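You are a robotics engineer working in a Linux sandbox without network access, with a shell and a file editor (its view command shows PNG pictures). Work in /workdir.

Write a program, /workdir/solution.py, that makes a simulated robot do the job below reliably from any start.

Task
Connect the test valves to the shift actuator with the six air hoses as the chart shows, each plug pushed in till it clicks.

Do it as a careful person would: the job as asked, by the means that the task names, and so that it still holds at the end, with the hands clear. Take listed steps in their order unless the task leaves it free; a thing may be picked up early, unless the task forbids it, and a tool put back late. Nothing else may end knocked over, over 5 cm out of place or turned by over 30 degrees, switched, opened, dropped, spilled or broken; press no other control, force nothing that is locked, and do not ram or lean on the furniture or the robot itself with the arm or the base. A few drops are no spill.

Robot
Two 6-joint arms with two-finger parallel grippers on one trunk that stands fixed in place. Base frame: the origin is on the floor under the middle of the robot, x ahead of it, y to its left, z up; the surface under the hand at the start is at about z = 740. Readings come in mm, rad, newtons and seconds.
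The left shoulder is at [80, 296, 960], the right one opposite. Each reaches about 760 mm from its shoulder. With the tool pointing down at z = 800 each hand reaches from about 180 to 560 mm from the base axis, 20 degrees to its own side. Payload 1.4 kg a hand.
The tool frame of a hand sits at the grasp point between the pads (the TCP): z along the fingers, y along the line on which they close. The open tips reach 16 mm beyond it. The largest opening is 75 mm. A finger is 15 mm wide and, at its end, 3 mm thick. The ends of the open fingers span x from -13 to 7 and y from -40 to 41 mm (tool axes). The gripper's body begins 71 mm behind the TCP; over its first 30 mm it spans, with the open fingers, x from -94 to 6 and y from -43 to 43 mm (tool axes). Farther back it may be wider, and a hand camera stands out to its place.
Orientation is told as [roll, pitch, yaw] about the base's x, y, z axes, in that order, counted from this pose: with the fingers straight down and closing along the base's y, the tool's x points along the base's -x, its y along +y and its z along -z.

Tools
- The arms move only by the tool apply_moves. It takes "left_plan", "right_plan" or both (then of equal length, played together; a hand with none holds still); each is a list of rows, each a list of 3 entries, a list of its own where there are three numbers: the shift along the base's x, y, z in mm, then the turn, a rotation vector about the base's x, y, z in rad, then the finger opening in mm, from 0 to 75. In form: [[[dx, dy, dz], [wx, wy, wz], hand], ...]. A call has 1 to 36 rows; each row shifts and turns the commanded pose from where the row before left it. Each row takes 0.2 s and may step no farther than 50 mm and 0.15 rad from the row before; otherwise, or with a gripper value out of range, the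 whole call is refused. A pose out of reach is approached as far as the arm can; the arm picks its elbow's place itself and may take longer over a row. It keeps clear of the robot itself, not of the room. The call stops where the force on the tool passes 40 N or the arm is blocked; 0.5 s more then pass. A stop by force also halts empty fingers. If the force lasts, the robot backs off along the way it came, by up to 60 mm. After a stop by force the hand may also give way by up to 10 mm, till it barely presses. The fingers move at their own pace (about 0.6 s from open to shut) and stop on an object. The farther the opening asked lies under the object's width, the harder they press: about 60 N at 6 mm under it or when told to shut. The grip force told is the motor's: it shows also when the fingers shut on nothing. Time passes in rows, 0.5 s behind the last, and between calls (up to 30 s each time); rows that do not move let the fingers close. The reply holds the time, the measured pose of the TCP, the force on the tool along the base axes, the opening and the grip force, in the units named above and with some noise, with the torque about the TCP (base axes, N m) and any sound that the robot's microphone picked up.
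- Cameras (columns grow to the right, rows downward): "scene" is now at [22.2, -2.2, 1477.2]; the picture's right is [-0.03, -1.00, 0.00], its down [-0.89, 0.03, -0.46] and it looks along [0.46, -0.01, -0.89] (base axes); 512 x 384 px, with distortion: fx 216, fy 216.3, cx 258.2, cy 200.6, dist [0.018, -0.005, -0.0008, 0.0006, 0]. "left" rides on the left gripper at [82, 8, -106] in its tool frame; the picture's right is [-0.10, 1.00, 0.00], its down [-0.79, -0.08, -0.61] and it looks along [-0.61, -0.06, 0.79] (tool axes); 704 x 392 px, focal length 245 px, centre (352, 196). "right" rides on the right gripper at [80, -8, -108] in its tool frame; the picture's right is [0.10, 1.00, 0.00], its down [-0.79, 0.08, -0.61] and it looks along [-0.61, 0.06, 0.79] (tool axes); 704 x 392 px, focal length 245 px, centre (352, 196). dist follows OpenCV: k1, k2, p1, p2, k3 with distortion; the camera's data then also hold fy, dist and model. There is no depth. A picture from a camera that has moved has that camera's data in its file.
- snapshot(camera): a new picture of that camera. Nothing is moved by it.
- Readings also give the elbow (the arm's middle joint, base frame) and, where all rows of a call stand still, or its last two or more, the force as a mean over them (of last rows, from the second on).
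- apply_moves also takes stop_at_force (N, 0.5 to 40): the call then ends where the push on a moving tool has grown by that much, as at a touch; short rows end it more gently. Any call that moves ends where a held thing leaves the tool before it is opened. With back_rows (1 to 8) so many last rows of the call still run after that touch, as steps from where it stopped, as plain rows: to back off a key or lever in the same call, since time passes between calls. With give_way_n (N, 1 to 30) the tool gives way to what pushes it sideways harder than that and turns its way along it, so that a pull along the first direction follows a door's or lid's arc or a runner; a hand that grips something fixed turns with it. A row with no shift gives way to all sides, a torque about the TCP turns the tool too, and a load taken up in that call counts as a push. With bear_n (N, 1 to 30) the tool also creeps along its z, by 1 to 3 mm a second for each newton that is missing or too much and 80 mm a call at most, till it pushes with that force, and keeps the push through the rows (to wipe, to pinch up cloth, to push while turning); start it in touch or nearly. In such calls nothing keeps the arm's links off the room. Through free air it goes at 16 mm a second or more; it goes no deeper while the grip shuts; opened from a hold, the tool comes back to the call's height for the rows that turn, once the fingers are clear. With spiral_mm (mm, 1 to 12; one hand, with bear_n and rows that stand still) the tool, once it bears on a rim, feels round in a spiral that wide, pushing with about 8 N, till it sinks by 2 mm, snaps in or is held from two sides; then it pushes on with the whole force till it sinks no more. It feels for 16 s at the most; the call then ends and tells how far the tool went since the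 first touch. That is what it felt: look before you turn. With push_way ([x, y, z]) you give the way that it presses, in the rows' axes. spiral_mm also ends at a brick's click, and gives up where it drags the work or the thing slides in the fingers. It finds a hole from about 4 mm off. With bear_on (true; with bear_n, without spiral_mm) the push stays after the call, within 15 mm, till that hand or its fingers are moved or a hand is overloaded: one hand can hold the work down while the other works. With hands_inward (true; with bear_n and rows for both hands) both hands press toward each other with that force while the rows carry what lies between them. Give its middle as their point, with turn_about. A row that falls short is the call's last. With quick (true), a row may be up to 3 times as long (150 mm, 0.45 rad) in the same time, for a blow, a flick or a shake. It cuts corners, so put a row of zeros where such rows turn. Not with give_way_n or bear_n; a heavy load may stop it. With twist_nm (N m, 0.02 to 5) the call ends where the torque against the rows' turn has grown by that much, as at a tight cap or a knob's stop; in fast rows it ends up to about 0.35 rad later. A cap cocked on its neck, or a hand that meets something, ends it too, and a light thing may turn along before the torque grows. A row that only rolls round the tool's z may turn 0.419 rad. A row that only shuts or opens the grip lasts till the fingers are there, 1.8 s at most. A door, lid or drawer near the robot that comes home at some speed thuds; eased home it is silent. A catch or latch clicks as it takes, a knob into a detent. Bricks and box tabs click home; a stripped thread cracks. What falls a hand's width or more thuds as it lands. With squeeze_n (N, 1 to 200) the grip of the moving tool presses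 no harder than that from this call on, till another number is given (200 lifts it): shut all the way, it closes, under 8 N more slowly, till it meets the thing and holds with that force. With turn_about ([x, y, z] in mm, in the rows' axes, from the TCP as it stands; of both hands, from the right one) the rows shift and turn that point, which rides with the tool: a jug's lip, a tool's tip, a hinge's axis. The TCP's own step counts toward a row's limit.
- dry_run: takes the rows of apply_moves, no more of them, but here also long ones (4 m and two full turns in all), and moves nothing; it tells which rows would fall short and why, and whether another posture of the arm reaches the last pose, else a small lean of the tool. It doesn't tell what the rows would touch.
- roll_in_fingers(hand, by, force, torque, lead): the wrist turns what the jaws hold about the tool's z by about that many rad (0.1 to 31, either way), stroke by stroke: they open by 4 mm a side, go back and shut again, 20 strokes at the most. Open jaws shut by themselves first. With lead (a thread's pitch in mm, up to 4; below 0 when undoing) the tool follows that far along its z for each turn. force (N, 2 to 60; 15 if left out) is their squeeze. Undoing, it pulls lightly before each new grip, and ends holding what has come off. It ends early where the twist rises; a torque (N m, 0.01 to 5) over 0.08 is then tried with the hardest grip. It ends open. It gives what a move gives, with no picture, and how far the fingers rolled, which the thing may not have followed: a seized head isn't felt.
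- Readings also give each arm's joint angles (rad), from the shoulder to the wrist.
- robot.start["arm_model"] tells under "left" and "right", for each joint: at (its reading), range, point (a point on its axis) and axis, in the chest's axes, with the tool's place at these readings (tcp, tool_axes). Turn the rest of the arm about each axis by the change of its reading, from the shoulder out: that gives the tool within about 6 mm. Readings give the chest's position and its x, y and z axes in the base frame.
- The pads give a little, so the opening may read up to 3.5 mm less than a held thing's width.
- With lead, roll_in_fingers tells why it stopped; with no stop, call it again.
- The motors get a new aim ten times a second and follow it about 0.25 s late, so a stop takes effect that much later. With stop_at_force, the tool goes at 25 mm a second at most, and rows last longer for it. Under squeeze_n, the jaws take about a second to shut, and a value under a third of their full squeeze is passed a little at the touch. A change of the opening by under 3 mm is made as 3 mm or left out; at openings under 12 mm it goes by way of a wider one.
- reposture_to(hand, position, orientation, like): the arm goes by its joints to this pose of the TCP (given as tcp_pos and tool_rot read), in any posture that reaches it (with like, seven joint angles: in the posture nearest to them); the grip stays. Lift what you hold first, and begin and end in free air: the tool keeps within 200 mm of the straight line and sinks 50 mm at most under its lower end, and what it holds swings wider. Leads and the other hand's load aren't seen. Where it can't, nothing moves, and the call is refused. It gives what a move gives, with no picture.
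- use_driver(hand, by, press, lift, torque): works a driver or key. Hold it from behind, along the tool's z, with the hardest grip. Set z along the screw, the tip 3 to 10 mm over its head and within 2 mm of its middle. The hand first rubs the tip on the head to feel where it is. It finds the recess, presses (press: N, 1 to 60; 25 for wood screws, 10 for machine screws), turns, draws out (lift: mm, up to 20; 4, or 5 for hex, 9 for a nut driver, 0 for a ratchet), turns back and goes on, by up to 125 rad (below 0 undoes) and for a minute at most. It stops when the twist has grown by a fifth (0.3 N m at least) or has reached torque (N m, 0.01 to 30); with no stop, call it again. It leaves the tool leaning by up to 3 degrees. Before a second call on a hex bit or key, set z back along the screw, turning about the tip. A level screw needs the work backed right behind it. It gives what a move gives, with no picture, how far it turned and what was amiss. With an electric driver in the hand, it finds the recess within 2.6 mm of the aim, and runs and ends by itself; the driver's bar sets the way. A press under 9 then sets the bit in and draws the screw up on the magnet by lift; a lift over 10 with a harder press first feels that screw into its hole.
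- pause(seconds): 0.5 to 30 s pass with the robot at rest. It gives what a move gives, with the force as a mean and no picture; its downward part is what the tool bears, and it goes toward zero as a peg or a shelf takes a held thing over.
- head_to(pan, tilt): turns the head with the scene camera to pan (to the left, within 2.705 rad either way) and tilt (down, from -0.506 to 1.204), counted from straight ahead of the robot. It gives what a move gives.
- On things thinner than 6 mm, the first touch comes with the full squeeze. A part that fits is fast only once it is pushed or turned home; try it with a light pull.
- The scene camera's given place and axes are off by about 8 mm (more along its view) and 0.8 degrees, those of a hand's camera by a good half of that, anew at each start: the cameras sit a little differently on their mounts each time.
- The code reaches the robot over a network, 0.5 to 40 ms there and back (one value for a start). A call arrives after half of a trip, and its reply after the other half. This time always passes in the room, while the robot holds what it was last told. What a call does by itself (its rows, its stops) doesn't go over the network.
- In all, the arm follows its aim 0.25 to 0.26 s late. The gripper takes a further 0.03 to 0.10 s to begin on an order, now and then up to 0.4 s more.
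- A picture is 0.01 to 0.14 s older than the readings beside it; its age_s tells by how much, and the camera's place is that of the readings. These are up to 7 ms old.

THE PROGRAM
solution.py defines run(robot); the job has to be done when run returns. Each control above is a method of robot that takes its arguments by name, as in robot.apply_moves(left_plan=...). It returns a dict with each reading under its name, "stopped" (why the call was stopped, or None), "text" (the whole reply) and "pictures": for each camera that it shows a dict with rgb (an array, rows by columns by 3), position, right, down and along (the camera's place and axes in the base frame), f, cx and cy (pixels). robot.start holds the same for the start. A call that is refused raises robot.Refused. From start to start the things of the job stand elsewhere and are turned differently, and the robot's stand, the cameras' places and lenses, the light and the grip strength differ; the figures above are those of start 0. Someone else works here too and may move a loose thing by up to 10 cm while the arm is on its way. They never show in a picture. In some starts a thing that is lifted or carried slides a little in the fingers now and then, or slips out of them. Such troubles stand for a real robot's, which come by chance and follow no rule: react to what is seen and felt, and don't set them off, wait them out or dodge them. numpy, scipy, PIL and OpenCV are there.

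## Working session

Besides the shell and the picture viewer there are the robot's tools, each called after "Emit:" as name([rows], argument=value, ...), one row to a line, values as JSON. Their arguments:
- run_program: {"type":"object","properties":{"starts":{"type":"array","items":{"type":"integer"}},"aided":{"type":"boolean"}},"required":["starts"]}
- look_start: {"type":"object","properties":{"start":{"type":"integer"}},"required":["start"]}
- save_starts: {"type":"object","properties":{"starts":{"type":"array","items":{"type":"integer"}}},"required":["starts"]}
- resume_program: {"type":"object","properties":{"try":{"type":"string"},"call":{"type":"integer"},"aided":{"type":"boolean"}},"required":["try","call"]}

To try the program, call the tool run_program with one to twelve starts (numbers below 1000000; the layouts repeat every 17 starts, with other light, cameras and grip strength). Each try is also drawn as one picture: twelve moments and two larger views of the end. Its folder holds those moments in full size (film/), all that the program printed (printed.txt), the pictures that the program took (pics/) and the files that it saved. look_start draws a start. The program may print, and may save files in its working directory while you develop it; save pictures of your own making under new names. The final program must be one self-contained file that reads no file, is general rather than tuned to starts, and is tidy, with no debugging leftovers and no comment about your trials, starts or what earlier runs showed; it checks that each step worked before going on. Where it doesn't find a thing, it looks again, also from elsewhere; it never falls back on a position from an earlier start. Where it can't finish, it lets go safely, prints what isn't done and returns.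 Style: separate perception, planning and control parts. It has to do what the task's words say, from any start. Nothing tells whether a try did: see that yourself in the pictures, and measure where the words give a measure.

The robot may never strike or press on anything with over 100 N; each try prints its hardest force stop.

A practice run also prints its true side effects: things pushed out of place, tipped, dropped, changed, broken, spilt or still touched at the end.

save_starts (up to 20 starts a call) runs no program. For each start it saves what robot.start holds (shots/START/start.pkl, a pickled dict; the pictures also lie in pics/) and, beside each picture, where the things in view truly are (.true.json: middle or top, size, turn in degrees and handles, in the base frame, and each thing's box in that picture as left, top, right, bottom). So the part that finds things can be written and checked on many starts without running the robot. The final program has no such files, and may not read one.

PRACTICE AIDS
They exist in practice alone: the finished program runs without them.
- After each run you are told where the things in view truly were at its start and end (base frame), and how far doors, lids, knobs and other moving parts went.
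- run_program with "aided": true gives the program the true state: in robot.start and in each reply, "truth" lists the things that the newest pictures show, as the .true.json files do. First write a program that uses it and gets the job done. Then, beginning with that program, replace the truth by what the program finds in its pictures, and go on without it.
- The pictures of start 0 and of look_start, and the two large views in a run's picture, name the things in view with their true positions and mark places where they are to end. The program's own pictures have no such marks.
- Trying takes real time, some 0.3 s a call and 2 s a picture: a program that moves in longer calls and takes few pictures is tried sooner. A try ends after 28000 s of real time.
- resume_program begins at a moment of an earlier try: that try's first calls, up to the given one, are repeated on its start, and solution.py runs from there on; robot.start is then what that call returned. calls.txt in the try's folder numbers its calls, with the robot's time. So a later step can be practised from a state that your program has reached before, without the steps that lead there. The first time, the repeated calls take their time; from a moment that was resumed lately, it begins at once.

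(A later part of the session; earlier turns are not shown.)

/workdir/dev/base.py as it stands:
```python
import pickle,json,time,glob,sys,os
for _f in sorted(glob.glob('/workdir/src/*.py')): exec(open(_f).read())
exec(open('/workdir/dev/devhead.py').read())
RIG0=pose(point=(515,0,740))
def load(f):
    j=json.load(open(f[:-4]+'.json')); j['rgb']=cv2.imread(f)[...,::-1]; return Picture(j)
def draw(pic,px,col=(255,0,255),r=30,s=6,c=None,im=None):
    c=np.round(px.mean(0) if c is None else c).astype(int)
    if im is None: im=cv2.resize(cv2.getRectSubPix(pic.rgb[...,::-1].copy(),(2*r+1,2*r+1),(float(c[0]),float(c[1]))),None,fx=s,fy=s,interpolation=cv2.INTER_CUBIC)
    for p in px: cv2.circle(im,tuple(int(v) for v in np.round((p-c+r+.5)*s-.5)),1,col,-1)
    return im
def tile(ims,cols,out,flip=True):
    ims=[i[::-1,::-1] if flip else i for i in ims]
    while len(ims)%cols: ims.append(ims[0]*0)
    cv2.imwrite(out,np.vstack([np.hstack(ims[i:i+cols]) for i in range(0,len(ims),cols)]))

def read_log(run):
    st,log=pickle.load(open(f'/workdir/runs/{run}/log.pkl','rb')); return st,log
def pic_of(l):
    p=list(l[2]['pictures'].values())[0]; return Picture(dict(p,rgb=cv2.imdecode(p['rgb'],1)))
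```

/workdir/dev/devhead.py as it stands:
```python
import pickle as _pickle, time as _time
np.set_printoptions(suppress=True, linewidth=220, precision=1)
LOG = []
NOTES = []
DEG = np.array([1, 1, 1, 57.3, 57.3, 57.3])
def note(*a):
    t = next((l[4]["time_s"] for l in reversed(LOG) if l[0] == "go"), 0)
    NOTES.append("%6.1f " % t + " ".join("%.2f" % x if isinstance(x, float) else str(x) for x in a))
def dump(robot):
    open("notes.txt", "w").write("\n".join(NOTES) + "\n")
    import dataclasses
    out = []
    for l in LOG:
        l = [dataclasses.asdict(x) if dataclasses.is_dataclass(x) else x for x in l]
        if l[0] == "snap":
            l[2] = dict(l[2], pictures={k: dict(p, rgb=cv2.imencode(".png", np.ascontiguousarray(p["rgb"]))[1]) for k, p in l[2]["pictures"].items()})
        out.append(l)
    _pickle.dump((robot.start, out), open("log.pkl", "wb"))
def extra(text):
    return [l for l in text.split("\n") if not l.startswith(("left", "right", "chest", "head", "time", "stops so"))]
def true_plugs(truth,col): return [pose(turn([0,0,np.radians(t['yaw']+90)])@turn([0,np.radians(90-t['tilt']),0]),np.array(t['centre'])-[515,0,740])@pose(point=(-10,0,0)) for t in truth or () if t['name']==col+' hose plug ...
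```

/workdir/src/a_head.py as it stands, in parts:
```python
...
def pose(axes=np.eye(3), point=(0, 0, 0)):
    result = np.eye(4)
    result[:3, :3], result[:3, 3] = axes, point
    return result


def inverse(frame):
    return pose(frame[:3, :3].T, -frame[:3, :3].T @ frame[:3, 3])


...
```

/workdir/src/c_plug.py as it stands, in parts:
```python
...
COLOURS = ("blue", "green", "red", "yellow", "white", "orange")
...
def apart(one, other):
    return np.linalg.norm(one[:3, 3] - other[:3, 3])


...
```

View /workdir/v/m.png

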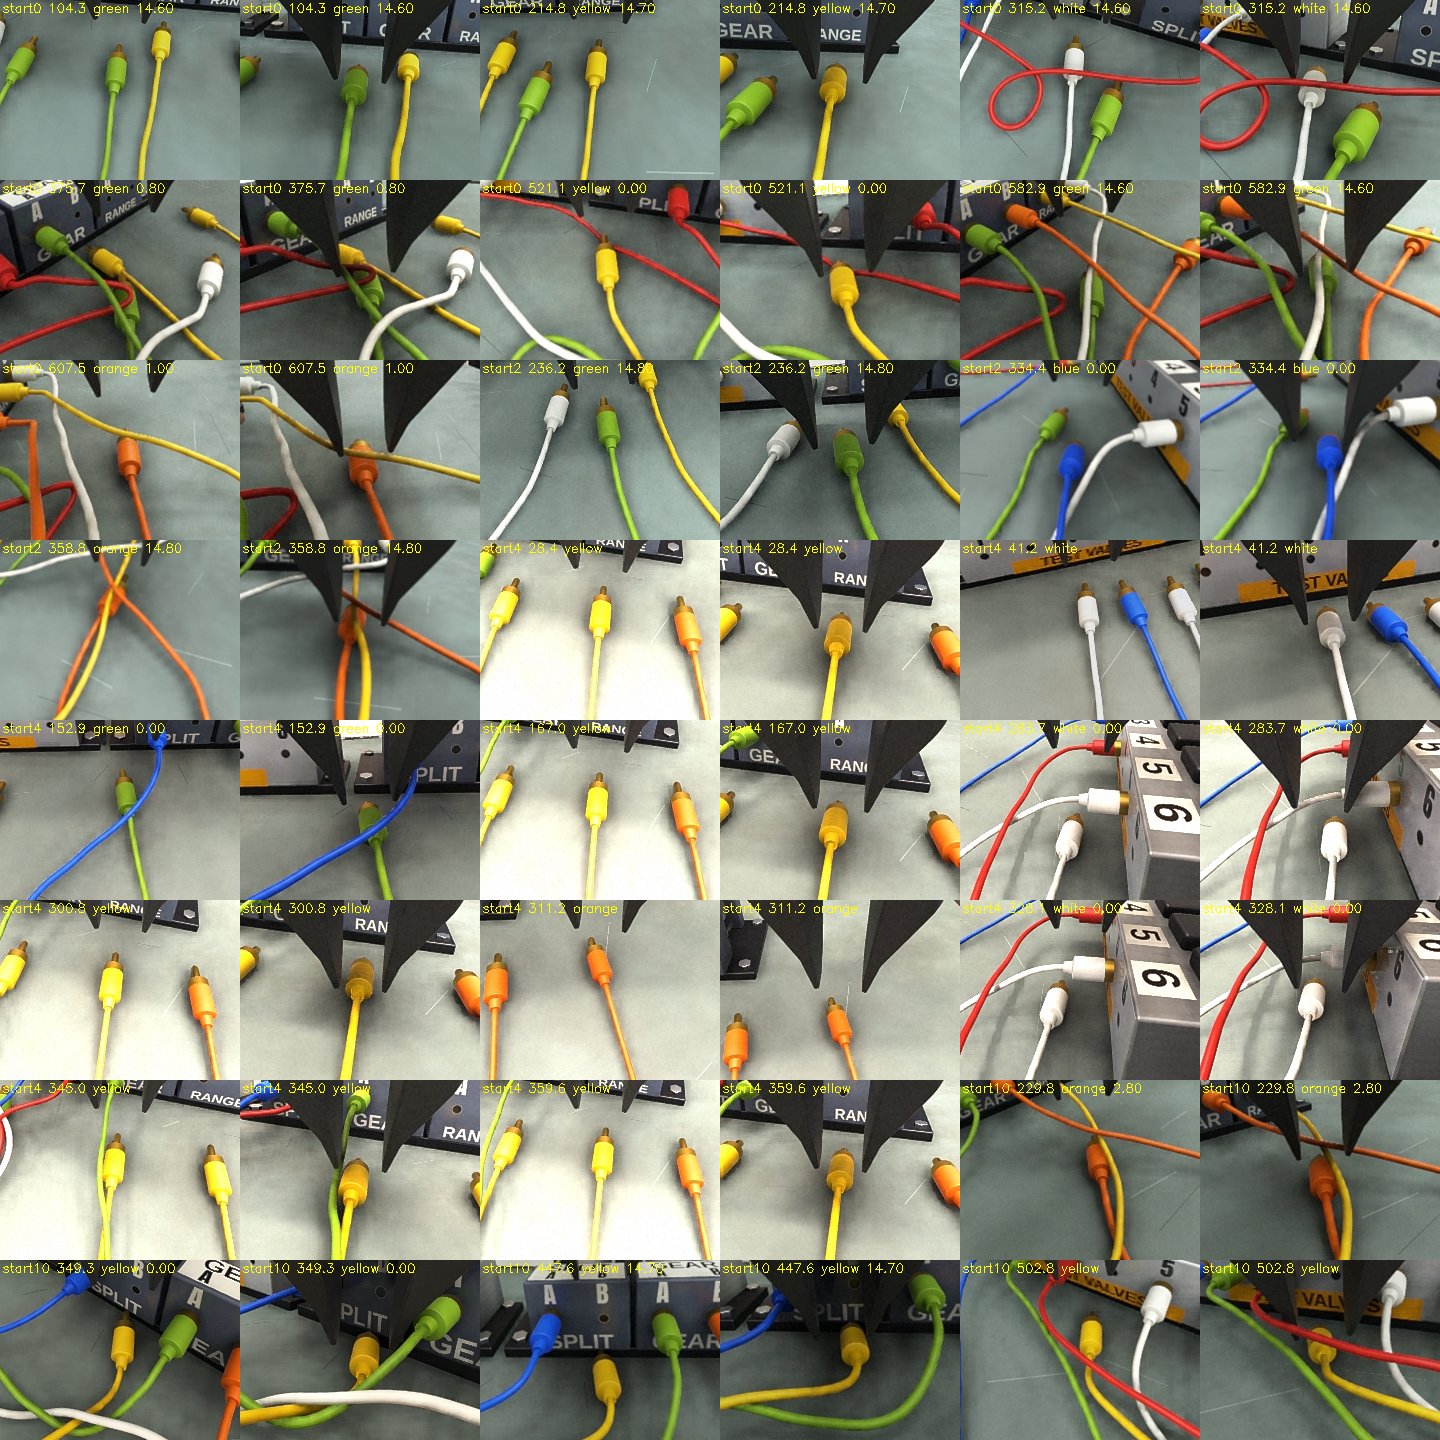

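```bash
cd /workdir; cat > dev/mkheld.py <<'E'
# dataset of in-hand views with truth
exec(open('/workdir/dev/base.py').read())
D=[]
for run in sys.argv[1:]:
    st,log=read_log(run); n=0; pick=0; w=75
    for i,l in enumerate(log):
        if l[0]=='go':
            w=l[4][l[1]+'_gripper_width']; hand=l[1]
            if not 13<w<17: n=0
        elif 13<w<17 and l[1]==hand and l[5]:
            tool=l[6]@inverse(l[7]); c=[(apart(P,tool@pose(point=(0,0,14))),col,P) for col in COLOURS for P in true_plugs(l[2].get('truth'),col)]
            if not c: continue
            d,col,P=min(c,key=lambda x:x[0])
            if d>15: continue
            pick+=n==0; n+=1
            if n<=8: D.append((run,pick,n,hand,col,list(l[2]['pictures'].values())[0],l[6],tool,P))
pickle.dump(D,open('dev/held.pkl','wb')); print(len(D),Counter(d[4] for d in D))
import itertools
for k,g in itertools.groupby(D,key=lambda d:d[:2]):
    g=list(g); H=np.array([np.r_[(inverse(d[8])@d[7])[:3,3],np.degrees(np.arcsin((inverse(d[8])@d[7])[0,2]))] for d in g])
    if np.ptp(H,axis=0).max()>3: print(k,g[0][4],H[0],np.ptp(H,axis=0))
E
python dev/mkheld.py 014_start0 014_start2 015_start0 015_start2 015_start4 015_start10; grep -h TROUBLE runs/01[45]*/notes.txt | cut -c16-60 | sed 's/row [0-9]*//' | sort | uniq -c
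```

```text
387 Counter({'blue': 96, 'green': 82, 'red': 80, 'white': 76, 'yellow': 53})
('014_start0', 8) blue [-16.9   0.7  16.9  18.8] [0.9 0.8 1.7 5. ]
('014_start2', 7) white [-11.3   1.1  18.4  29. ] [ 3.7  0.6  1.5 12.4]
('015_start2', 6) white [-10.7  -1.5  18.6  28.5] [ 3.6  1.3  1.  10.2]
('015_start10', 5) white [-7.  -0.3 20.4 29.2] [2.4 1.2 1.  6.1]
      1 a pose is out of reach
      5 stopped in  (left hand): the arm was blo
      1 stopped in  (right hand): the arm was b
      2 stopped in  (right hand): the arm was bl
      4 stopped in  (right hand): the force on t
     15 the fingers did not close on the plug alone
     17 the plug did not go in
     12 the plug is no longer where it was
```

```bash
cd /workdir; ls; wc -l src/*.py dev/devhead.py dev/base.py; cat src/a_head.py src/b_face.py
```

```text
dev
pics
runs
shots
solution.py
src
start0
v
   96 src/a_head.py
  217 src/b_face.py
  190 src/c_plug.py
  144 src/d_plan.py
  216 src/e_arm.py
  134 src/f_hand.py
   71 src/g_job.py
   21 dev/devhead.py
   20 dev/base.py
 1109 total
"""Connects the test valves to the shift actuator with six air hoses, as the chart shows.

Lengths are in mm, angles in rad, poses are 4x4 matrices in the base frame unless named otherwise.
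The rig's frame lies on the table under the socket faces, midway between the two blocks:
x points into the sockets, y to the left, z up.
"""
from collections import Counter
from dataclasses import dataclass
from functools import cache

import cv2
import numpy as np
from scipy import ndimage
from scipy.spatial.transform import Rotation

# ======================================================================================
# Geometry
# ======================================================================================

HANDS = ("left", "right")
SIDE = {"left": 1, "right": -1}
TOOL_DOWN = np.diag([-1.0, 1.0, -1.0])
TABLE_Z = 740.0

VALVES = {1: 250.0, 2: 210.0, 3: 170.0, 4: 130.0, 5: 90.0, 6: 50.0}
PORTS = {"SPLIT A": -51.0, "SPLIT B": -89.0, "GEAR A": -131.0, "GEAR B": -169.0,
         "RANGE A": -211.0, "RANGE B": -249.0}
SOCKET_Z = 40.0
RIG_HALF_WIDTH = 292.0


def unit(v):
    return np.asarray(v, float) / np.linalg.norm(v)


def turn(rotvec):
    return cv2.Rodrigues(np.asarray(rotvec, float))[0]


def rotvec_of(matrix):
    return Rotation.from_matrix(matrix).as_rotvec()


def pose(axes=np.eye(3), point=(0, 0, 0)):
    result = np.eye(4)
    result[:3, :3], result[:3, 3] = axes, point
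    return result


def inverse(frame):
    return pose(frame[:3, :3].T, -frame[:3, :3].T @ frame[:3, 3])


def carry(frame, points):
    return np.asarray(points, float) @ frame[:3, :3].T + frame[:3, 3]


def nudged(frame, step):
    """The frame shifted by step[:3] and turned about its own origin by step[3:], in its parent's axes."""
    return pose(turn(step[3:]) @ frame[:3, :3], frame[:3, 3] + step[:3])


def step_between(start, end):
    return np.r_[end[:3, 3] - start[:3, 3], rotvec_of(end[:3, :3] @ start[:3, :3].T)]


def shifted(frame, x=0.0, y=0.0, z=0.0):
    return pose(frame[:3, :3], frame[:3, 3] + [x, y, z])


def tool_at(point, pitch, yaw=0.0):
    """A tool pose with the fingers raised forward from straight down by `pitch`."""
    return pose(turn([0, 0, yaw]) @ turn([0, -pitch, 0]) @ TOOL_DOWN, point)


def wrap(angle):
    return (angle + np.pi) % (2 * np.pi) - np.pi


def robust_fit(misfit, start, spread, outlier, centre=None, rounds=6):
    """Gauss-Newton fit. misfit(x) is in standard deviations and counts less beyond `outlier`;
    x is drawn toward `centre` within `spread`. Returns x and the information matrix of the data."""
    x = np.array(start, float)
    spread = np.asarray(spread, float)
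    centre = x.copy() if centre is None else centre
    for _ in range(rounds):
        error = misfit(x)
        slopes = np.array([(misfit(x + d) - error) / d.sum() for d in np.diag(spread * 1e-3)]).T
        weighted = slopes.T / (1 + (error / outlier) ** 2)
        information = weighted @ slopes
        change = np.linalg.solve(information + np.diag(spread ** -2), weighted @ error + (x - centre) / spread ** 2)
        x -= change
        if np.max(np.abs(change / spread)) < 1e-3:
            break
    return x, information


# ======================================================================================
# Perception
# ======================================================================================

class Picture:
    """A camera picture with the pose of its camera (x right, y down, z along the view)."""

    def __init__(self, data):
        self.rgb = np.ascontiguousarray(data["rgb"][..., :3])
        self.gray = cv2.cvtColor(self.rgb, cv2.COLOR_RGB2GRAY).astype(np.float32)
        self.focal = np.array([data["f"], data.get("fy", data["f"])])
        self.centre = np.array([data["cx"], data["cy"]]) - 0.5
        self.radial = np.array(data.get("dist", (0, 0)), float)[:2]
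        axes = np.array([data["right"], data["down"], data["along"]], float).T
        self.camera = pose(Rotation.from_matrix(axes).as_matrix(), data["position"])

    def pixels(self, points, camera=None):
        """Where points show; those behind the camera land far outside the picture."""
        local = carry(inverse(self.camera if camera is None else camera), points)
        flat = local[..., :2] / np.maximum(local[..., 2:], 1e-3)
        if self.radial.any():
            square = np.minimum((flat ** 2).sum(-1, keepdims=True), 3.0)
            flat = flat * (1 + self.radial[0] * square + self.radial[1] * square ** 2)
        return flat * self.focal + self.centre

    def rays(self, pixels):
        """Directions of view in the camera's axes, for a lens without distortion."""
        flat = (np.asarray(pixels, float) - self.centre) / self.focal
        return np.concatenate([flat, np.ones_like(flat[..., :1])], -1)

    def holds(self, pixels, margin=0):
        height, width = self.gray.shape
        return ((pixels > margin) & (pixels < [width - 1 - margin, height - 1 - margin])).all(-1)


def sample(image, pixels, outside=0.0):
    at = np.clip(pixels, -1e4, 1e4).astype(np.float32)
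    return cv2.remap(image, at[..., 0], at[..., 1], cv2.INTER_LINEAR, borderValue=(outside,) * 4)


def lettering(text, width, height, stroke):
    """The text as an ink map that just fills width by height pixels."""
    sheet = np.zeros((200, 120 * len(text) + 100), np.uint8)
    cv2.putText(sheet, text, (30, 150), cv2.FONT_HERSHEY_SIMPLEX, 4, 255, stroke, cv2.LINE_AA)
    x, y, w, h = cv2.boundingRect(sheet)
    return cv2.resize(sheet[y:y + h, x:x + w], (width, height), interpolation=cv2.INTER_AREA) / np.float32(255)


def peak_offset(before, at, after):
    return 0.5 * (before - after) / min(before - 2 * at + after, -1e-9)


@dataclass
class FaceFix:
    """A camera's pose in the rig's frame, as found from the socket faces."""
    camera: np.ndarray
    information: np.ndarray
    marks: int
    score: float


class FaceTracker:
    """Finds a hand camera's pose from the holes and the lettering on the two socket faces."""

    SCALE, LEFT, TOP = 2.0, 320.0, 92.0
    WORDS = (("TEST", 203.2, 162.3, 13.0, 24.7), ("VALVES", 157.6, 96.8, 13.0, 24.7),
             ("SPLIT", -44.3, -95.6, 12.6, 25.8), ("GEAR", -124.2, -175.7, 12.6, 25.8),
             ("RANGE", -204.6, -255.4, 14.0, 24.4))

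    def __init__(self):
        self.sockets = [*VALVES.values(), *PORTS.values()]
        self.drawing = cv2.GaussianBlur(self._draw(), (0, 0), 1.0)
        self.marks = [(y, SOCKET_Z, 7, 7) for y in self.sockets] + [(y, 60.5, 7, 8.5) for y in self.sockets]
        self.marks += [(y, 19, 11, 7) for y in (193, 172, 148, 128, 107, -57, -83, -137, -163, -217, -243)]

    def _draw(self):
        fine = 4 * self.SCALE
        sheet = np.full((int(110 * fine), int(640 * fine)), 110, np.float32)

        def box(left, right, low, high):
            return sheet[round((self.TOP - high) * fine):round((self.TOP - low) * fine),
                         round((self.LEFT - left) * fine):round((self.LEFT - right) * fine)]

        def write(text, area, tone, stroke):
            area += (tone - area) * lettering(text, *area.shape[::-1], stroke)

        box(292, -292, 4, 11)[:] = box(-33, -267, 11, 70)[:] = 25
        box(274, 26, 11, 70)[:] = 150
        for middle in (-70, -150, -230):
            box(middle + 37, middle - 37, 11, 70)[:] = 80
        for y, name in zip(self.sockets, "123456ABABAB"):
            cv2.circle(sheet, (round((self.LEFT - y) * fine), round((self.TOP - SOCKET_Z) * fine)),
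                       round(3.4 * fine), 25, -1)
            half = 3.0 if name == "1" else 4.2
            write(name, box(y + half, y - half, 52.4, 68.0), 30 if y > 0 else 200, 26)
        for text, *area in self.WORDS:
            write(text, box(*area), 40 if area[0] > 0 else 190, 18)
        return cv2.resize(sheet, None, fx=0.25, fy=0.25, interpolation=cv2.INTER_AREA)

    def _to_picture(self, picture, camera, scale, border=0):
        """Homography from the pixels of a flat view of the faces to those of the picture."""
        lens = np.diag([*picture.focal, 1.0])
        lens[:2, 2] = picture.centre
        plane = np.array([[0, 0, 0], [-1 / scale, 0, self.LEFT + border - 0.5 / scale],
                          [0, -1 / scale, self.TOP + border - 0.5 / scale]])
        plane[:, 2] -= camera[:3, 3]
        return lens @ camera[:3, :3].T @ plane

    def _flat_view(self, picture, camera, scale, border=0):
        size = (int((640 + 2 * border) * scale), int((110 + 2 * border) * scale))
        return cv2.warpPerspective(picture.gray, self._to_picture(picture, camera, scale, border), size,
                                   flags=cv2.INTER_LINEAR | cv2.WARP_INVERSE_MAP, borderValue=-1e4)

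    def _in_sight(self, camera, y):
        sight = np.array([0, y, SOCKET_Z]) - camera[:3, 3]
        return sight[0] > 0.3 * np.linalg.norm(sight) and sight @ camera[:3, 2] > 30

    def _guesses(self, picture, camera, reach, count):
        """Poses that each bring one socket's whole column onto a likely match, with that socket's y."""
        view = self._flat_view(picture, camera, 1.0, reach)
        view[view < 0] = 100
        drawing = cv2.resize(self.drawing, None, fx=1 / self.SCALE, fy=1 / self.SCALE, interpolation=cv2.INTER_AREA)
        found = []
        for y in filter(lambda y: self._in_sight(camera, y), self.sockets):
            column, row = int(self.LEFT - y - 16), int(self.TOP - 68)
            scores = cv2.matchTemplate(view[row:row + 56 + 2 * reach, column:column + 32 + 2 * reach],
                                       drawing[row:row + 56, column:column + 32], cv2.TM_CCOEFF_NORMED)
            for _ in range(2):
                _, score, _, (u, v) = cv2.minMaxLoc(scores)
                cv2.circle(scores, (u, v), 12, -1, -1)
                wanted = np.array([0, y, SOCKET_Z]) - camera[:3, 3]
                seen = wanted - [0, u - reach, v - reach]
                found.append((score, y, nudged(camera, np.r_[0, 0, 0, np.cross(unit(seen), unit(wanted))])))
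        return [(guess, y) for _, y, guess in sorted(found, key=lambda f: -f[0])[:count]]

    def _match(self, picture, camera, search, near, within):
        """The marks that show within `search` mm of their places: points, pixels and scores."""
        view = self._flat_view(picture, camera, self.SCALE)
        to_picture = self._to_picture(picture, camera, self.SCALE)
        pad = int(search * self.SCALE)
        points, pixels, scores = [], [], []
        for y, z, half_width, half_height in self.marks:
            u0, u1, v0, v1 = (round(c * self.SCALE) for c in (self.LEFT - y - half_width, self.LEFT - y + half_width,
                                                              self.TOP - z - half_height, self.TOP - z + half_height))
            window = view[v0 - pad:v1 + pad, u0 - pad:u1 + pad]
            if abs(y - near) > within or not self._in_sight(camera, y) or window.min() < 0:
                continue
            match = cv2.matchTemplate(window, self.drawing[v0:v1, u0:u1], cv2.TM_CCOEFF_NORMED)
            _, score, _, (u, v) = cv2.minMaxLoc(match)
            if score > 0.6 and 0 < u < 2 * pad and 0 < v < 2 * pad:
                spot = to_picture @ [(u0 + u1 - 1) / 2 + u - pad + peak_offset(*match[v, u - 1:u + 2]),
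                                     (v0 + v1 - 1) / 2 + v - pad + peak_offset(*match[v - 1:v + 2, u]), 1]
                points.append((0, y, z))
                pixels.append(spot[:2] / spot[2])
                scores.append(score)
        return np.array(points, float), np.array(pixels), np.array(scores)

    def _grow(self, picture, expected, spread, camera, near):
        """Fits the pose to the marks round one socket, then to more and more of them."""
        for search, within in ((5, 50), (5, 100), (4, 200), (3, 700), (2, 700)):
            points, pixels, scores = self._match(picture, camera, search, near, within)
            if len(points) < 2:
                continue
            noise = (0.15 + 1.2 * (1 - scores))[:, None] * (search / 2)
            step, information = robust_fit(
                lambda s: ((picture.pixels(points, nudged(expected, s)) - pixels) / noise).ravel(),
                step_between(expected, camera), spread, 2.0, centre=np.zeros(6))
            camera = nudged(expected, step)
        if len(points) < 5:
            return None
        good = np.linalg.norm(picture.pixels(points, camera) - pixels, axis=1) < 1.0
        return FaceFix(camera, information, int(good.sum()), float((scores[good] ** 3).sum()))

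    def locate(self, picture, expected, settled):
        """The camera's pose in the rig's frame or None; `settled` tells that `expected` is good to a few mm."""
        spread = np.repeat([4.0, 0.015] if settled else [12.0, 0.06], 3)
        guesses = self._guesses(picture, expected, *((12, 3) if settled else (50, 8)))
        fixes = [self._grow(picture, expected, spread, guess, y) for guess, y in guesses]
        best = max(filter(None, fixes), key=lambda fix: fix.score, default=None)
        return best if best and best.marks >= (6 if settled else 14) else None


FINGER_END = np.array([10.0, 38.5, 14.5])


def nominal_mount(hand):
    """The hand camera's pose in the tool frame, as built."""
    place = np.array([80.0, 8.0 * SIDE[hand], -108.0])
    along, right = unit(-place), unit([-0.1 * SIDE[hand], 1, 0])
    return pose(np.array([right, np.cross(along, right), along]).T, place)


def find_mount(hand, pictures):
    """The hand camera's pose in the tool frame, from the wide open fingers, which stay dark in all pictures."""
    zoom, top, left = 4, 105, 235
    brightest = np.max([picture.gray for picture in pictures], 0)[top:top + 115, left:left + 234]
    brightest = cv2.resize(brightest, None, fx=zoom, fy=zoom, interpolation=cv2.INTER_CUBIC)
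    dark = np.percentile(brightest, 4)
    blobs, _ = ndimage.label(brightest < dark + 0.4 * (np.median(brightest[:30 * zoom]) - dark))
    ends = []
    for roots in np.array_split(blobs[-1], 2):
        if not roots.any():
            return None
        rows, columns = np.nonzero(blobs == np.bincount(roots[roots > 0]).argmax())
        end = rows < rows.min() + 2.5 * zoom
        ends.append((np.array([columns[end].mean(), rows[end].mean()]) + 0.5) / zoom - 0.5 + [left, top])
    mount, points = nominal_mount(hand), FINGER_END * [[1, -1, 1], [1, 1, 1]]

    def misfit(shift):
        return (pictures[0].pixels(points, nudged(mount, np.r_[shift, 0, 0, 0])) - ends).ravel()

    shift, _ = robust_fit(misfit, np.zeros(3), [20] * 3, 100)
    if np.abs(misfit(shift)).max() > 2.5 or np.linalg.norm(shift) > 25:
        return None
    return nudged(mount, np.r_[shift, 0, 0, 0])
```

```bash
cd /workdir; cat src/c_plug.py src/d_plan.py
```

```text
# A plug's frame lies in the middle of its coloured body, with x toward the tip.
NOTHING, BRASS, PAINT = range(3)
PLUG_TIP, PLUG_RADIUS, STEM = 31.0, 8.0, 14.0
PLUG_PARTS = np.array([(17, 30, 2.5, BRASS), (11, 17, 7.8, BRASS), (-10.3, 11, 7.8, PAINT),
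                       (-18, -10.3, 3.8, PAINT), (-45, -18, 2, PAINT)])


def plug_stuff(eye, points):
    """What of a plug is seen from `eye` toward the points, all in the plug's frame."""
    rays = (points - eye)[:, None]
    back, front, radius, stuff = PLUG_PARTS.T
    square = (rays[..., 1:] ** 2).sum(-1)
    nearest = -(rays[..., 1:] @ eye[1:]) / square
    depth = nearest ** 2 - (eye[1:] @ eye[1:] - radius ** 2) / square
    half = np.sqrt(np.maximum(depth, 0))
    ends = (np.array([back, front])[:, None] - eye[0]) / (rays[..., 0] + 1e-9)
    enter, leave = np.maximum(nearest - half, ends.min(0)), np.minimum(nearest + half, ends.max(0))
    enter[enter >= leave] = np.inf
    return np.where(np.isfinite(enter.min(1)), stuff[enter.argmin(1)], NOTHING).astype(int)


PLUG_SIDES = np.array([(x, 2.5) for x in range(19, 29, 2)] + [(x, 7.9) for x in range(-9, 17, 2)]
                      + [(-14, 3.7), (-16, 3.7)])
PLUG_RIMS = np.array([(17, 8.0), (11, 8.0), (-10.4, 7.7)])


def plug_outline(eye, gripped):
    """Points on the edges that show from `eye`, their outward directions, and the stuff inside and outside.
    Between fingers the sides are too dark to be seen, but the back rim stands out all round."""
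    toward, away = np.arctan2(eye[1], eye[2]), max(np.hypot(eye[1], eye[2]), 9.0)
    edges = [(x, radius, angle, 0) for x, radius in PLUG_RIMS for angle in np.linspace(-np.pi, np.pi, 33)[1:]]
    if not gripped:
        edges += [(x, radius, side * np.arccos(radius / away), 1) for x, radius in PLUG_SIDES for side in (-1, 1)]
    x, radius, angle, lengthwise = np.array(edges).T
    sine, cosine = np.sin(angle + toward), np.cos(angle + toward)
    points = np.stack([x, radius * sine, radius * cosine], 1)
    normals = np.cross(np.where(lengthwise[:, None], [1, 0, 0], np.stack([0 * x, cosine, -sine], 1)), points - eye)
    normals /= np.linalg.norm(normals, axis=1, keepdims=True)
    inner, close, outer, beyond = (plug_stuff(eye, points + k * normals) for k in (-1.2, -0.4, 0.4, 1.2))
    keep = (close != outer) & (close == inner) & (outer == beyond) & ~((x == 17) & (np.abs(angle) < 0.3))
    if gripped:
        keep |= (x < 0) & (np.abs(angle) < 1.6)
    normals[inner < outer] *= -1
    return points[keep], normals[keep], np.maximum(inner, outer)[keep], np.minimum(inner, outer)[keep]


COLOURS = ("blue", "green", "red", "yellow", "white", "orange")


def colour_maps(rgb):
    """For each colour and for brass, how much each pixel looks like it. Brass is duller than its neighbours."""
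    hue, saturation, value = cv2.split(cv2.cvtColor(rgb / 255, cv2.COLOR_RGB2HSV))
    hue = (hue + 60) % 360 - 60
    pale = saturation < 0.25
    usual = float(np.median(np.r_[value[:len(value) // 2][pale[:len(value) // 2]], 1.0]))
    bare = (pale & (np.abs(value - usual) < 0.25 * usual)).astype(np.float32)
    table = (cv2.blur(bare * value, (71, 71)) + 0.05 * usual) / (cv2.blur(bare, (71, 71)) + 0.05)
    bright = (value - table) / np.minimum(0.35 * table, 1.02 - table)
    vivid = np.clip((saturation - 0.25) / 0.25, 0, 1) * np.clip((value - 0.1) / 0.1, 0, 1)
    shine = np.clip(bright - 0.5, 0, 1)
    bands = {"red": (-15, 11), "orange": (14, 32 + 8 * shine), "brass": (32 + 8 * shine, 46 - 4 * shine),
             "yellow": (46 - 4 * shine, 64), "green": (66, 100), "blue": (200, 240)}
    maps = {name: vivid * np.clip(np.minimum(hue - low, high - hue) / 3 + 0.5, 0, 1)
            for name, (low, high) in bands.items()}
    return dict(maps, white=(1 - vivid) * np.clip(bright, 0, 1))


def behind_blocks(eye, points):
    """Whether the blocks stand on these points or between them and the eye."""
    bounds = (np.array([[-3, -275, -1], [140, 275, 86]]) - eye) / (points[..., None, :] - eye + 1e-9)
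    return bounds.min(-2).max(-1) < np.minimum(bounds.max(-2).min(-1), 1)


TABLE_GRID = np.stack(np.broadcast_arrays(*np.meshgrid(np.arange(-350, 150, 3.0), np.arange(-600, 600, 3.0)),
                                          PLUG_RADIUS), -1)


@dataclass(eq=False)
class Sighting:
    colour: str
    plug: np.ndarray
    score: float


class PlugSight:
    """Finds plugs in one picture. `camera` is the camera's pose in the frame that the plugs are given in."""

    def __init__(self, picture, camera):
        self.picture, self.camera = picture, camera
        self.rgb = picture.rgb.astype(np.float32)
        self.maps = colour_maps(self.rgb)

    def _outline(self, plug, gripped=False):
        """The outline's points, pixels, outward pixel steps for one mm, and the stuff inside and outside."""
        camera = inverse(plug) @ self.camera
        points, normals, inner, outer = plug_outline(camera[:3, 3], gripped)
        pixels = self.picture.pixels(points, camera)
        return points, pixels, self.picture.pixels(points + normals, camera) - pixels, inner, outer

    def _contrast(self, colour, inside, outside, inner, outer):
        """How well the colours at these pixels, a row for each point of the outline, match the plug's."""
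        paint, brass = (sample(self.maps[name], inside) - sample(self.maps[name], outside) for name in (colour, "brass"))
        return np.where((inner == BRASS)[:, None], brass, np.where((outer == BRASS)[:, None], (paint - brass) / 2, paint))

    def slide(self, colour, plug, reach):
        """The best match of the outline within `reach` mm across the view: its score and the plug's pose."""
        _, pixels, out, inner, outer = self._outline(plug)
        depth = carry(inverse(self.camera), plug[:3, 3])[2]
        if depth < 40:
            return -1.0, plug
        steps = np.arange(-reach, reach + 0.1, 1.5 if reach > 3 else 1.0)
        shifts = np.stack(np.meshgrid(steps, steps), -1).reshape(-1, 2)
        spots = pixels[:, None] + shifts * self.picture.focal / depth
        scores = self._contrast(colour, spots - 1.8 * out[:, None], spots + 1.8 * out[:, None], inner, outer).mean(0)
        return scores.max(), nudged(plug, np.r_[self.camera[:3, :2] @ shifts[scores.argmax()], 0, 0, 0])

    def fit(self, colour, plug, expected, spread, gripped=False):
        """Draws the outline onto the edges. `spread` bounds the step from `expected`, in the plug's axes."""
        for search in (3.0, 2.0, 1.5):
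            points, pixels, out, inner, outer = self._outline(plug, gripped)
            across = out / np.linalg.norm(out, axis=1, keepdims=True)
            steps = np.arange(-search - 1, search + 1.1, 0.5)
            spots = pixels[:, None] + steps[:, None] * across[:, None]
            shades = sample(self.rgb, spots)
            slopes = np.linalg.norm(shades[:, 2:] - shades[:, :-2], axis=-1)
            fitting = self._contrast(colour, spots - 1.5 * across[:, None], spots + 1.5 * across[:, None], inner, outer)
            best = (slopes * (0.3 + np.maximum(fitting[:, 1:-1], 0) * (inner != outer)[:, None]))[:, 1:-1].argmax(1) + 1
            around = np.take_along_axis(slopes, best[:, None] + [-1, 0, 1], 1)
            offsets = steps[best + 1] + 0.5 * np.clip([peak_offset(*three) for three in around], -1, 1)
            noise = (0.25 + 6 / (around[:, 1] + 0.1)) * search / 1.5
            edges = pixels + offsets[:, None] * across

            def misfit(step):
                moved = self.picture.pixels(points, inverse(expected @ nudged(np.eye(4), step)) @ self.camera)
                return ((moved - edges) * across).sum(1) / noise

            step, _ = robust_fit(misfit, step_between(np.eye(4), inverse(expected) @ plug), spread, 1.5, np.zeros(6), 3)
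            plug = expected @ nudged(np.eye(4), step)
        return self.slide(colour, plug, 0)[0], plug

    def on_table(self, colour, plug):
        """The score and pose of a plug that lies on the table about where `plug` shows."""
        eye = self.camera[:3, 3]
        ray = plug[:3, 3] - eye
        level = lying_at(eye + ray * (PLUG_RADIUS - eye[2]) / min(ray[2], -1.0), heading_of(plug))
        return self.fit(colour, level, level, [8, 8, 0.7, 0.001, 0.01, 0.3])

    def find_lying(self, colour, near=None):
        """The plugs of this colour that show whole on the table, or on the part of it near a point."""
        blobs = cv2.blur(sample(self.maps[colour], self.picture.pixels(TABLE_GRID, self.camera)), (5, 5))
        blobs[behind_blocks(self.camera[:3, 3], TABLE_GRID)] = 0
        if near is not None:
            blobs[np.linalg.norm(TABLE_GRID - near, axis=-1) > 130] = 0
        found = []
        for _ in range(8):
            _, strength, _, (u, v) = cv2.minMaxLoc(blobs)
            if strength < 0.42:
                break
            cv2.circle(blobs, (u, v), 6, 0, -1)
            trials = [self.slide(colour, lying_at(TABLE_GRID[v, u], heading), 7.5)
                      for heading in np.linspace(-np.pi, np.pi, 24, endpoint=False)]
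            score, plug = max(trials, key=lambda trial: trial[0])
            if score > 0.25:
                score, plug = self.on_table(colour, plug)
                if score > 0.35 and self.picture.holds(self._outline(plug)[1]).all():
                    found.append(Sighting(colour, plug, score))
        return distinct(found)


def lying_at(point, heading):
    return pose(turn([0, 0, heading]), [point[0], point[1], PLUG_RADIUS])


def heading_of(plug):
    return np.arctan2(plug[1, 0], plug[0, 0])


def apart(one, other):
    return np.linalg.norm(one[:3, 3] - other[:3, 3])


def distinct(sightings):
    """The best sighting of each plug, the clearest first."""
    kept = []
    for sighting in sorted(sightings, key=lambda sighting: -sighting.score):
        if all(apart(sighting.plug, other.plug) > (20 if sighting.colour == other.colour else 12) for other in kept):
            kept.append(sighting)
    return kept


# ======================================================================================
# Planning
# ======================================================================================

HOSE_LENGTH = 455.0
# Tool poses in a plug's frame. Only the first is fit for pushing a plug in; the others serve to turn one.
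GRASPS = (tool_at((-10, 0, 13), 0.55), tool_at((-2, 0, 14), 0.0), tool_at((2, 0, 14), 0.0, np.pi))


def seated_at(socket, roll=0.0):
    return pose(turn([roll, 0, 0]), [STEM - PLUG_TIP, socket, SOCKET_Z])


def hose_course(one, other):
    """Points on the table along which a hose will lie whose plugs have these poses."""
    share = np.linspace(0, 1, 60)[:, None]
    weights = [(1 - share) ** 3, 3 * share * (1 - share) ** 2, 3 * share ** 2 * (1 - share), share ** 3]
    for bulge in range(20, 400, 20):
        corners = [*carry(one, [(-19, 0, 0), (-19 - bulge, 0, 0)]), *carry(other, [(-19 - bulge, 0, 0), (-19, 0, 0)])]
        course = sum(weight * corner[:2] for weight, corner in zip(weights, corners))
        if np.linalg.norm(np.diff(course, axis=0), axis=1).sum() > HOSE_LENGTH:
            break
    return course


def cover(course, plug):
    """How likely a hose along this course lies in the way of the fingers at this plug."""
    return np.exp(-(np.linalg.norm(course - plug[:2, 3], axis=1).min() / 28) ** 2)


@dataclass
class Step:
    """One plug is taken up and brought to `target`: into a socket or, without one, to a better place."""
    sighting: Sighting
    hand: str
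    grasp: np.ndarray
    target: np.ndarray
    socket: float | None


class Planner:
    """Chooses the order of the plugs so that few hoses come to lie across plugs that are still loose."""

    def __init__(self, chart, arms):
        self.chart, self.arms = chart, arms
        self.failures = Counter()

    def _picks(self, hand, plug, grasp):
        return all(self.arms[hand].reaches(shifted(plug @ grasp, z=height)) for height in (0, 50))

    def _seat(self, hand, socket):
        """The pose in which this hand seats a plug, leaning over as little as its reach needs, or None."""
        seats = (seated_at(socket, -SIDE[hand] * roll) for roll in (0.0, 0.15, 0.3))
        return next((seat for seat in seats if self.arms[hand].reaches(seat @ GRASPS[0], 0.95)), None)

    def _direct(self, sighting, socket):
        for hand in sorted(HANDS, key=lambda hand: -SIDE[hand] * socket + 200 * self.failures[socket, hand]):
            seat = self._seat(hand, socket)
            if seat is not None and self._picks(hand, sighting.plug, GRASPS[0]):
                return Step(sighting, hand, GRASPS[0], seat, socket)
        return None

    def _courses(self, loose, seated):
        ends = {colour: [seated_at(y) for y in sockets if y in seated] + [s.plug for s in loose if s.colour == colour]
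                for colour, sockets in self.chart.items()}
        return {colour: hose_course(*plugs) for colour, plugs in ends.items() if len(plugs) == 2}

    def free_spots(self, sighting, loose, seated):
        """Poses on the table for this plug, with the nearest and least crowded first."""
        courses = [course for colour, course in self._courses(loose, seated).items() if colour != sighting.colour]
        others = [other.plug for other in loose if other is not sighting]
        anchors = [seated_at(y) for y in self.chart[sighting.colour] if y in seated]

        def cost(spot):
            return (apart(spot, sighting.plug) / 150 + abs(heading_of(spot)) + 2 * sum(cover(c, spot) for c in courses)
                    + 5 * sum(apart(spot, other) < 50 for other in others)
                    + 20 * sum(apart(spot, anchor) > 0.8 * HOSE_LENGTH for anchor in anchors))

        return sorted((lying_at((x, y), heading) for x in (-70, -100, -130) for y in range(-360, 361, 20)
                       for heading in (0, -0.8, 0.8)), key=cost)

    def _relay(self, sighting, socket, loose, seated):
        """A step that brings the plug to where it can be taken for its socket."""
        holds = [(hand, grasp) for grasp in GRASPS for hand in HANDS if self._picks(hand, sighting.plug, grasp)]
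        for spot in self.free_spots(sighting, loose, seated)[:150] if holds else ():
            if self._direct(Sighting(sighting.colour, spot, 1.0), socket):
                for hand, grasp in holds:
                    if self._picks(hand, spot, grasp):
                        return Step(sighting, hand, grasp, spot, None)
        return None

    def _pairs(self, loose, seated):
        """Each loose plug with the socket that it is to go to: a hose's left plug goes to its valve."""
        pairs = []
        for colour, sockets in self.chart.items():
            plugs = sorted((s for s in loose if s.colour == colour), key=lambda s: -s.plug[1, 3])
            free = [y for y in sockets if y not in seated]
            if len(plugs) == 1:
                free.sort(key=lambda y: abs(y - plugs[0].plug[1, 3]))
            pairs += zip(plugs, free)
        return pairs

    def _ranked(self, pairs, seated):
        """The pairs by the least trouble for the whole rest of the job if they are done next."""
        count = len(pairs)
        mates = [next((j for j in range(count) if j != i and pairs[j][0].colour == pairs[i][0].colour), None)
                 for i in range(count)]
        covers, drags = np.zeros((count, 2, count)), np.zeros(count)
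        for i, (sighting, socket) in enumerate(pairs):
            far_end = seated_at(sum(self.chart[sighting.colour]) - socket)
            for mate_done, end in enumerate((far_end if mates[i] is None else pairs[mates[i]][0].plug, far_end)):
                course = hose_course(seated_at(socket), end)
                covers[i, mate_done] = [cover(course, other.plug) * (other.colour != sighting.colour) for other, _ in pairs]
            if mates[i] is not None:
                span = apart(seated_at(socket), pairs[mates[i]][0].plug) / HOSE_LENGTH
                crossed = (socket - pairs[mates[i]][0].plug[1, 3]) * socket < 0
                drags[i] = 0.2 * span + 8 * max(span - 0.6, 0) + 0.5 * crossed

        def mate_done(i, done):
            return mates[i] is None or mates[i] in done

        def trouble(i, done):
            lying = sum(covers[j, 1, i] / (1 if mates[j] is None else 2) if mate_done(j, done) else covers[j, 0, i]
                        for j in done)
            return lying + drags[i] * (not mate_done(i, done)) + rest(done | {i})

        @cache
        def rest(done):
            return min((trouble(i, done) for i in range(count) if i not in done), default=0.0)

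        def urgency(i):
            return trouble(i, frozenset()) + 0.7 * sum(self.failures[pairs[i][1], hand] for hand in HANDS)

        note("rank", [(pairs[i][0].colour, pairs[i][1], round(float(urgency(i)), 2)) for i in sorted(range(count), key=urgency)][:5])  #dev
        return [pairs[i] for i in sorted(range(count), key=urgency)]

    def next_step(self, loose, seated):
        for sighting, socket in self._ranked(self._pairs(loose, seated), seated):
            step = self._direct(sighting, socket) or self._relay(sighting, socket, loose, seated)
            if step:
                return step
        return None
```

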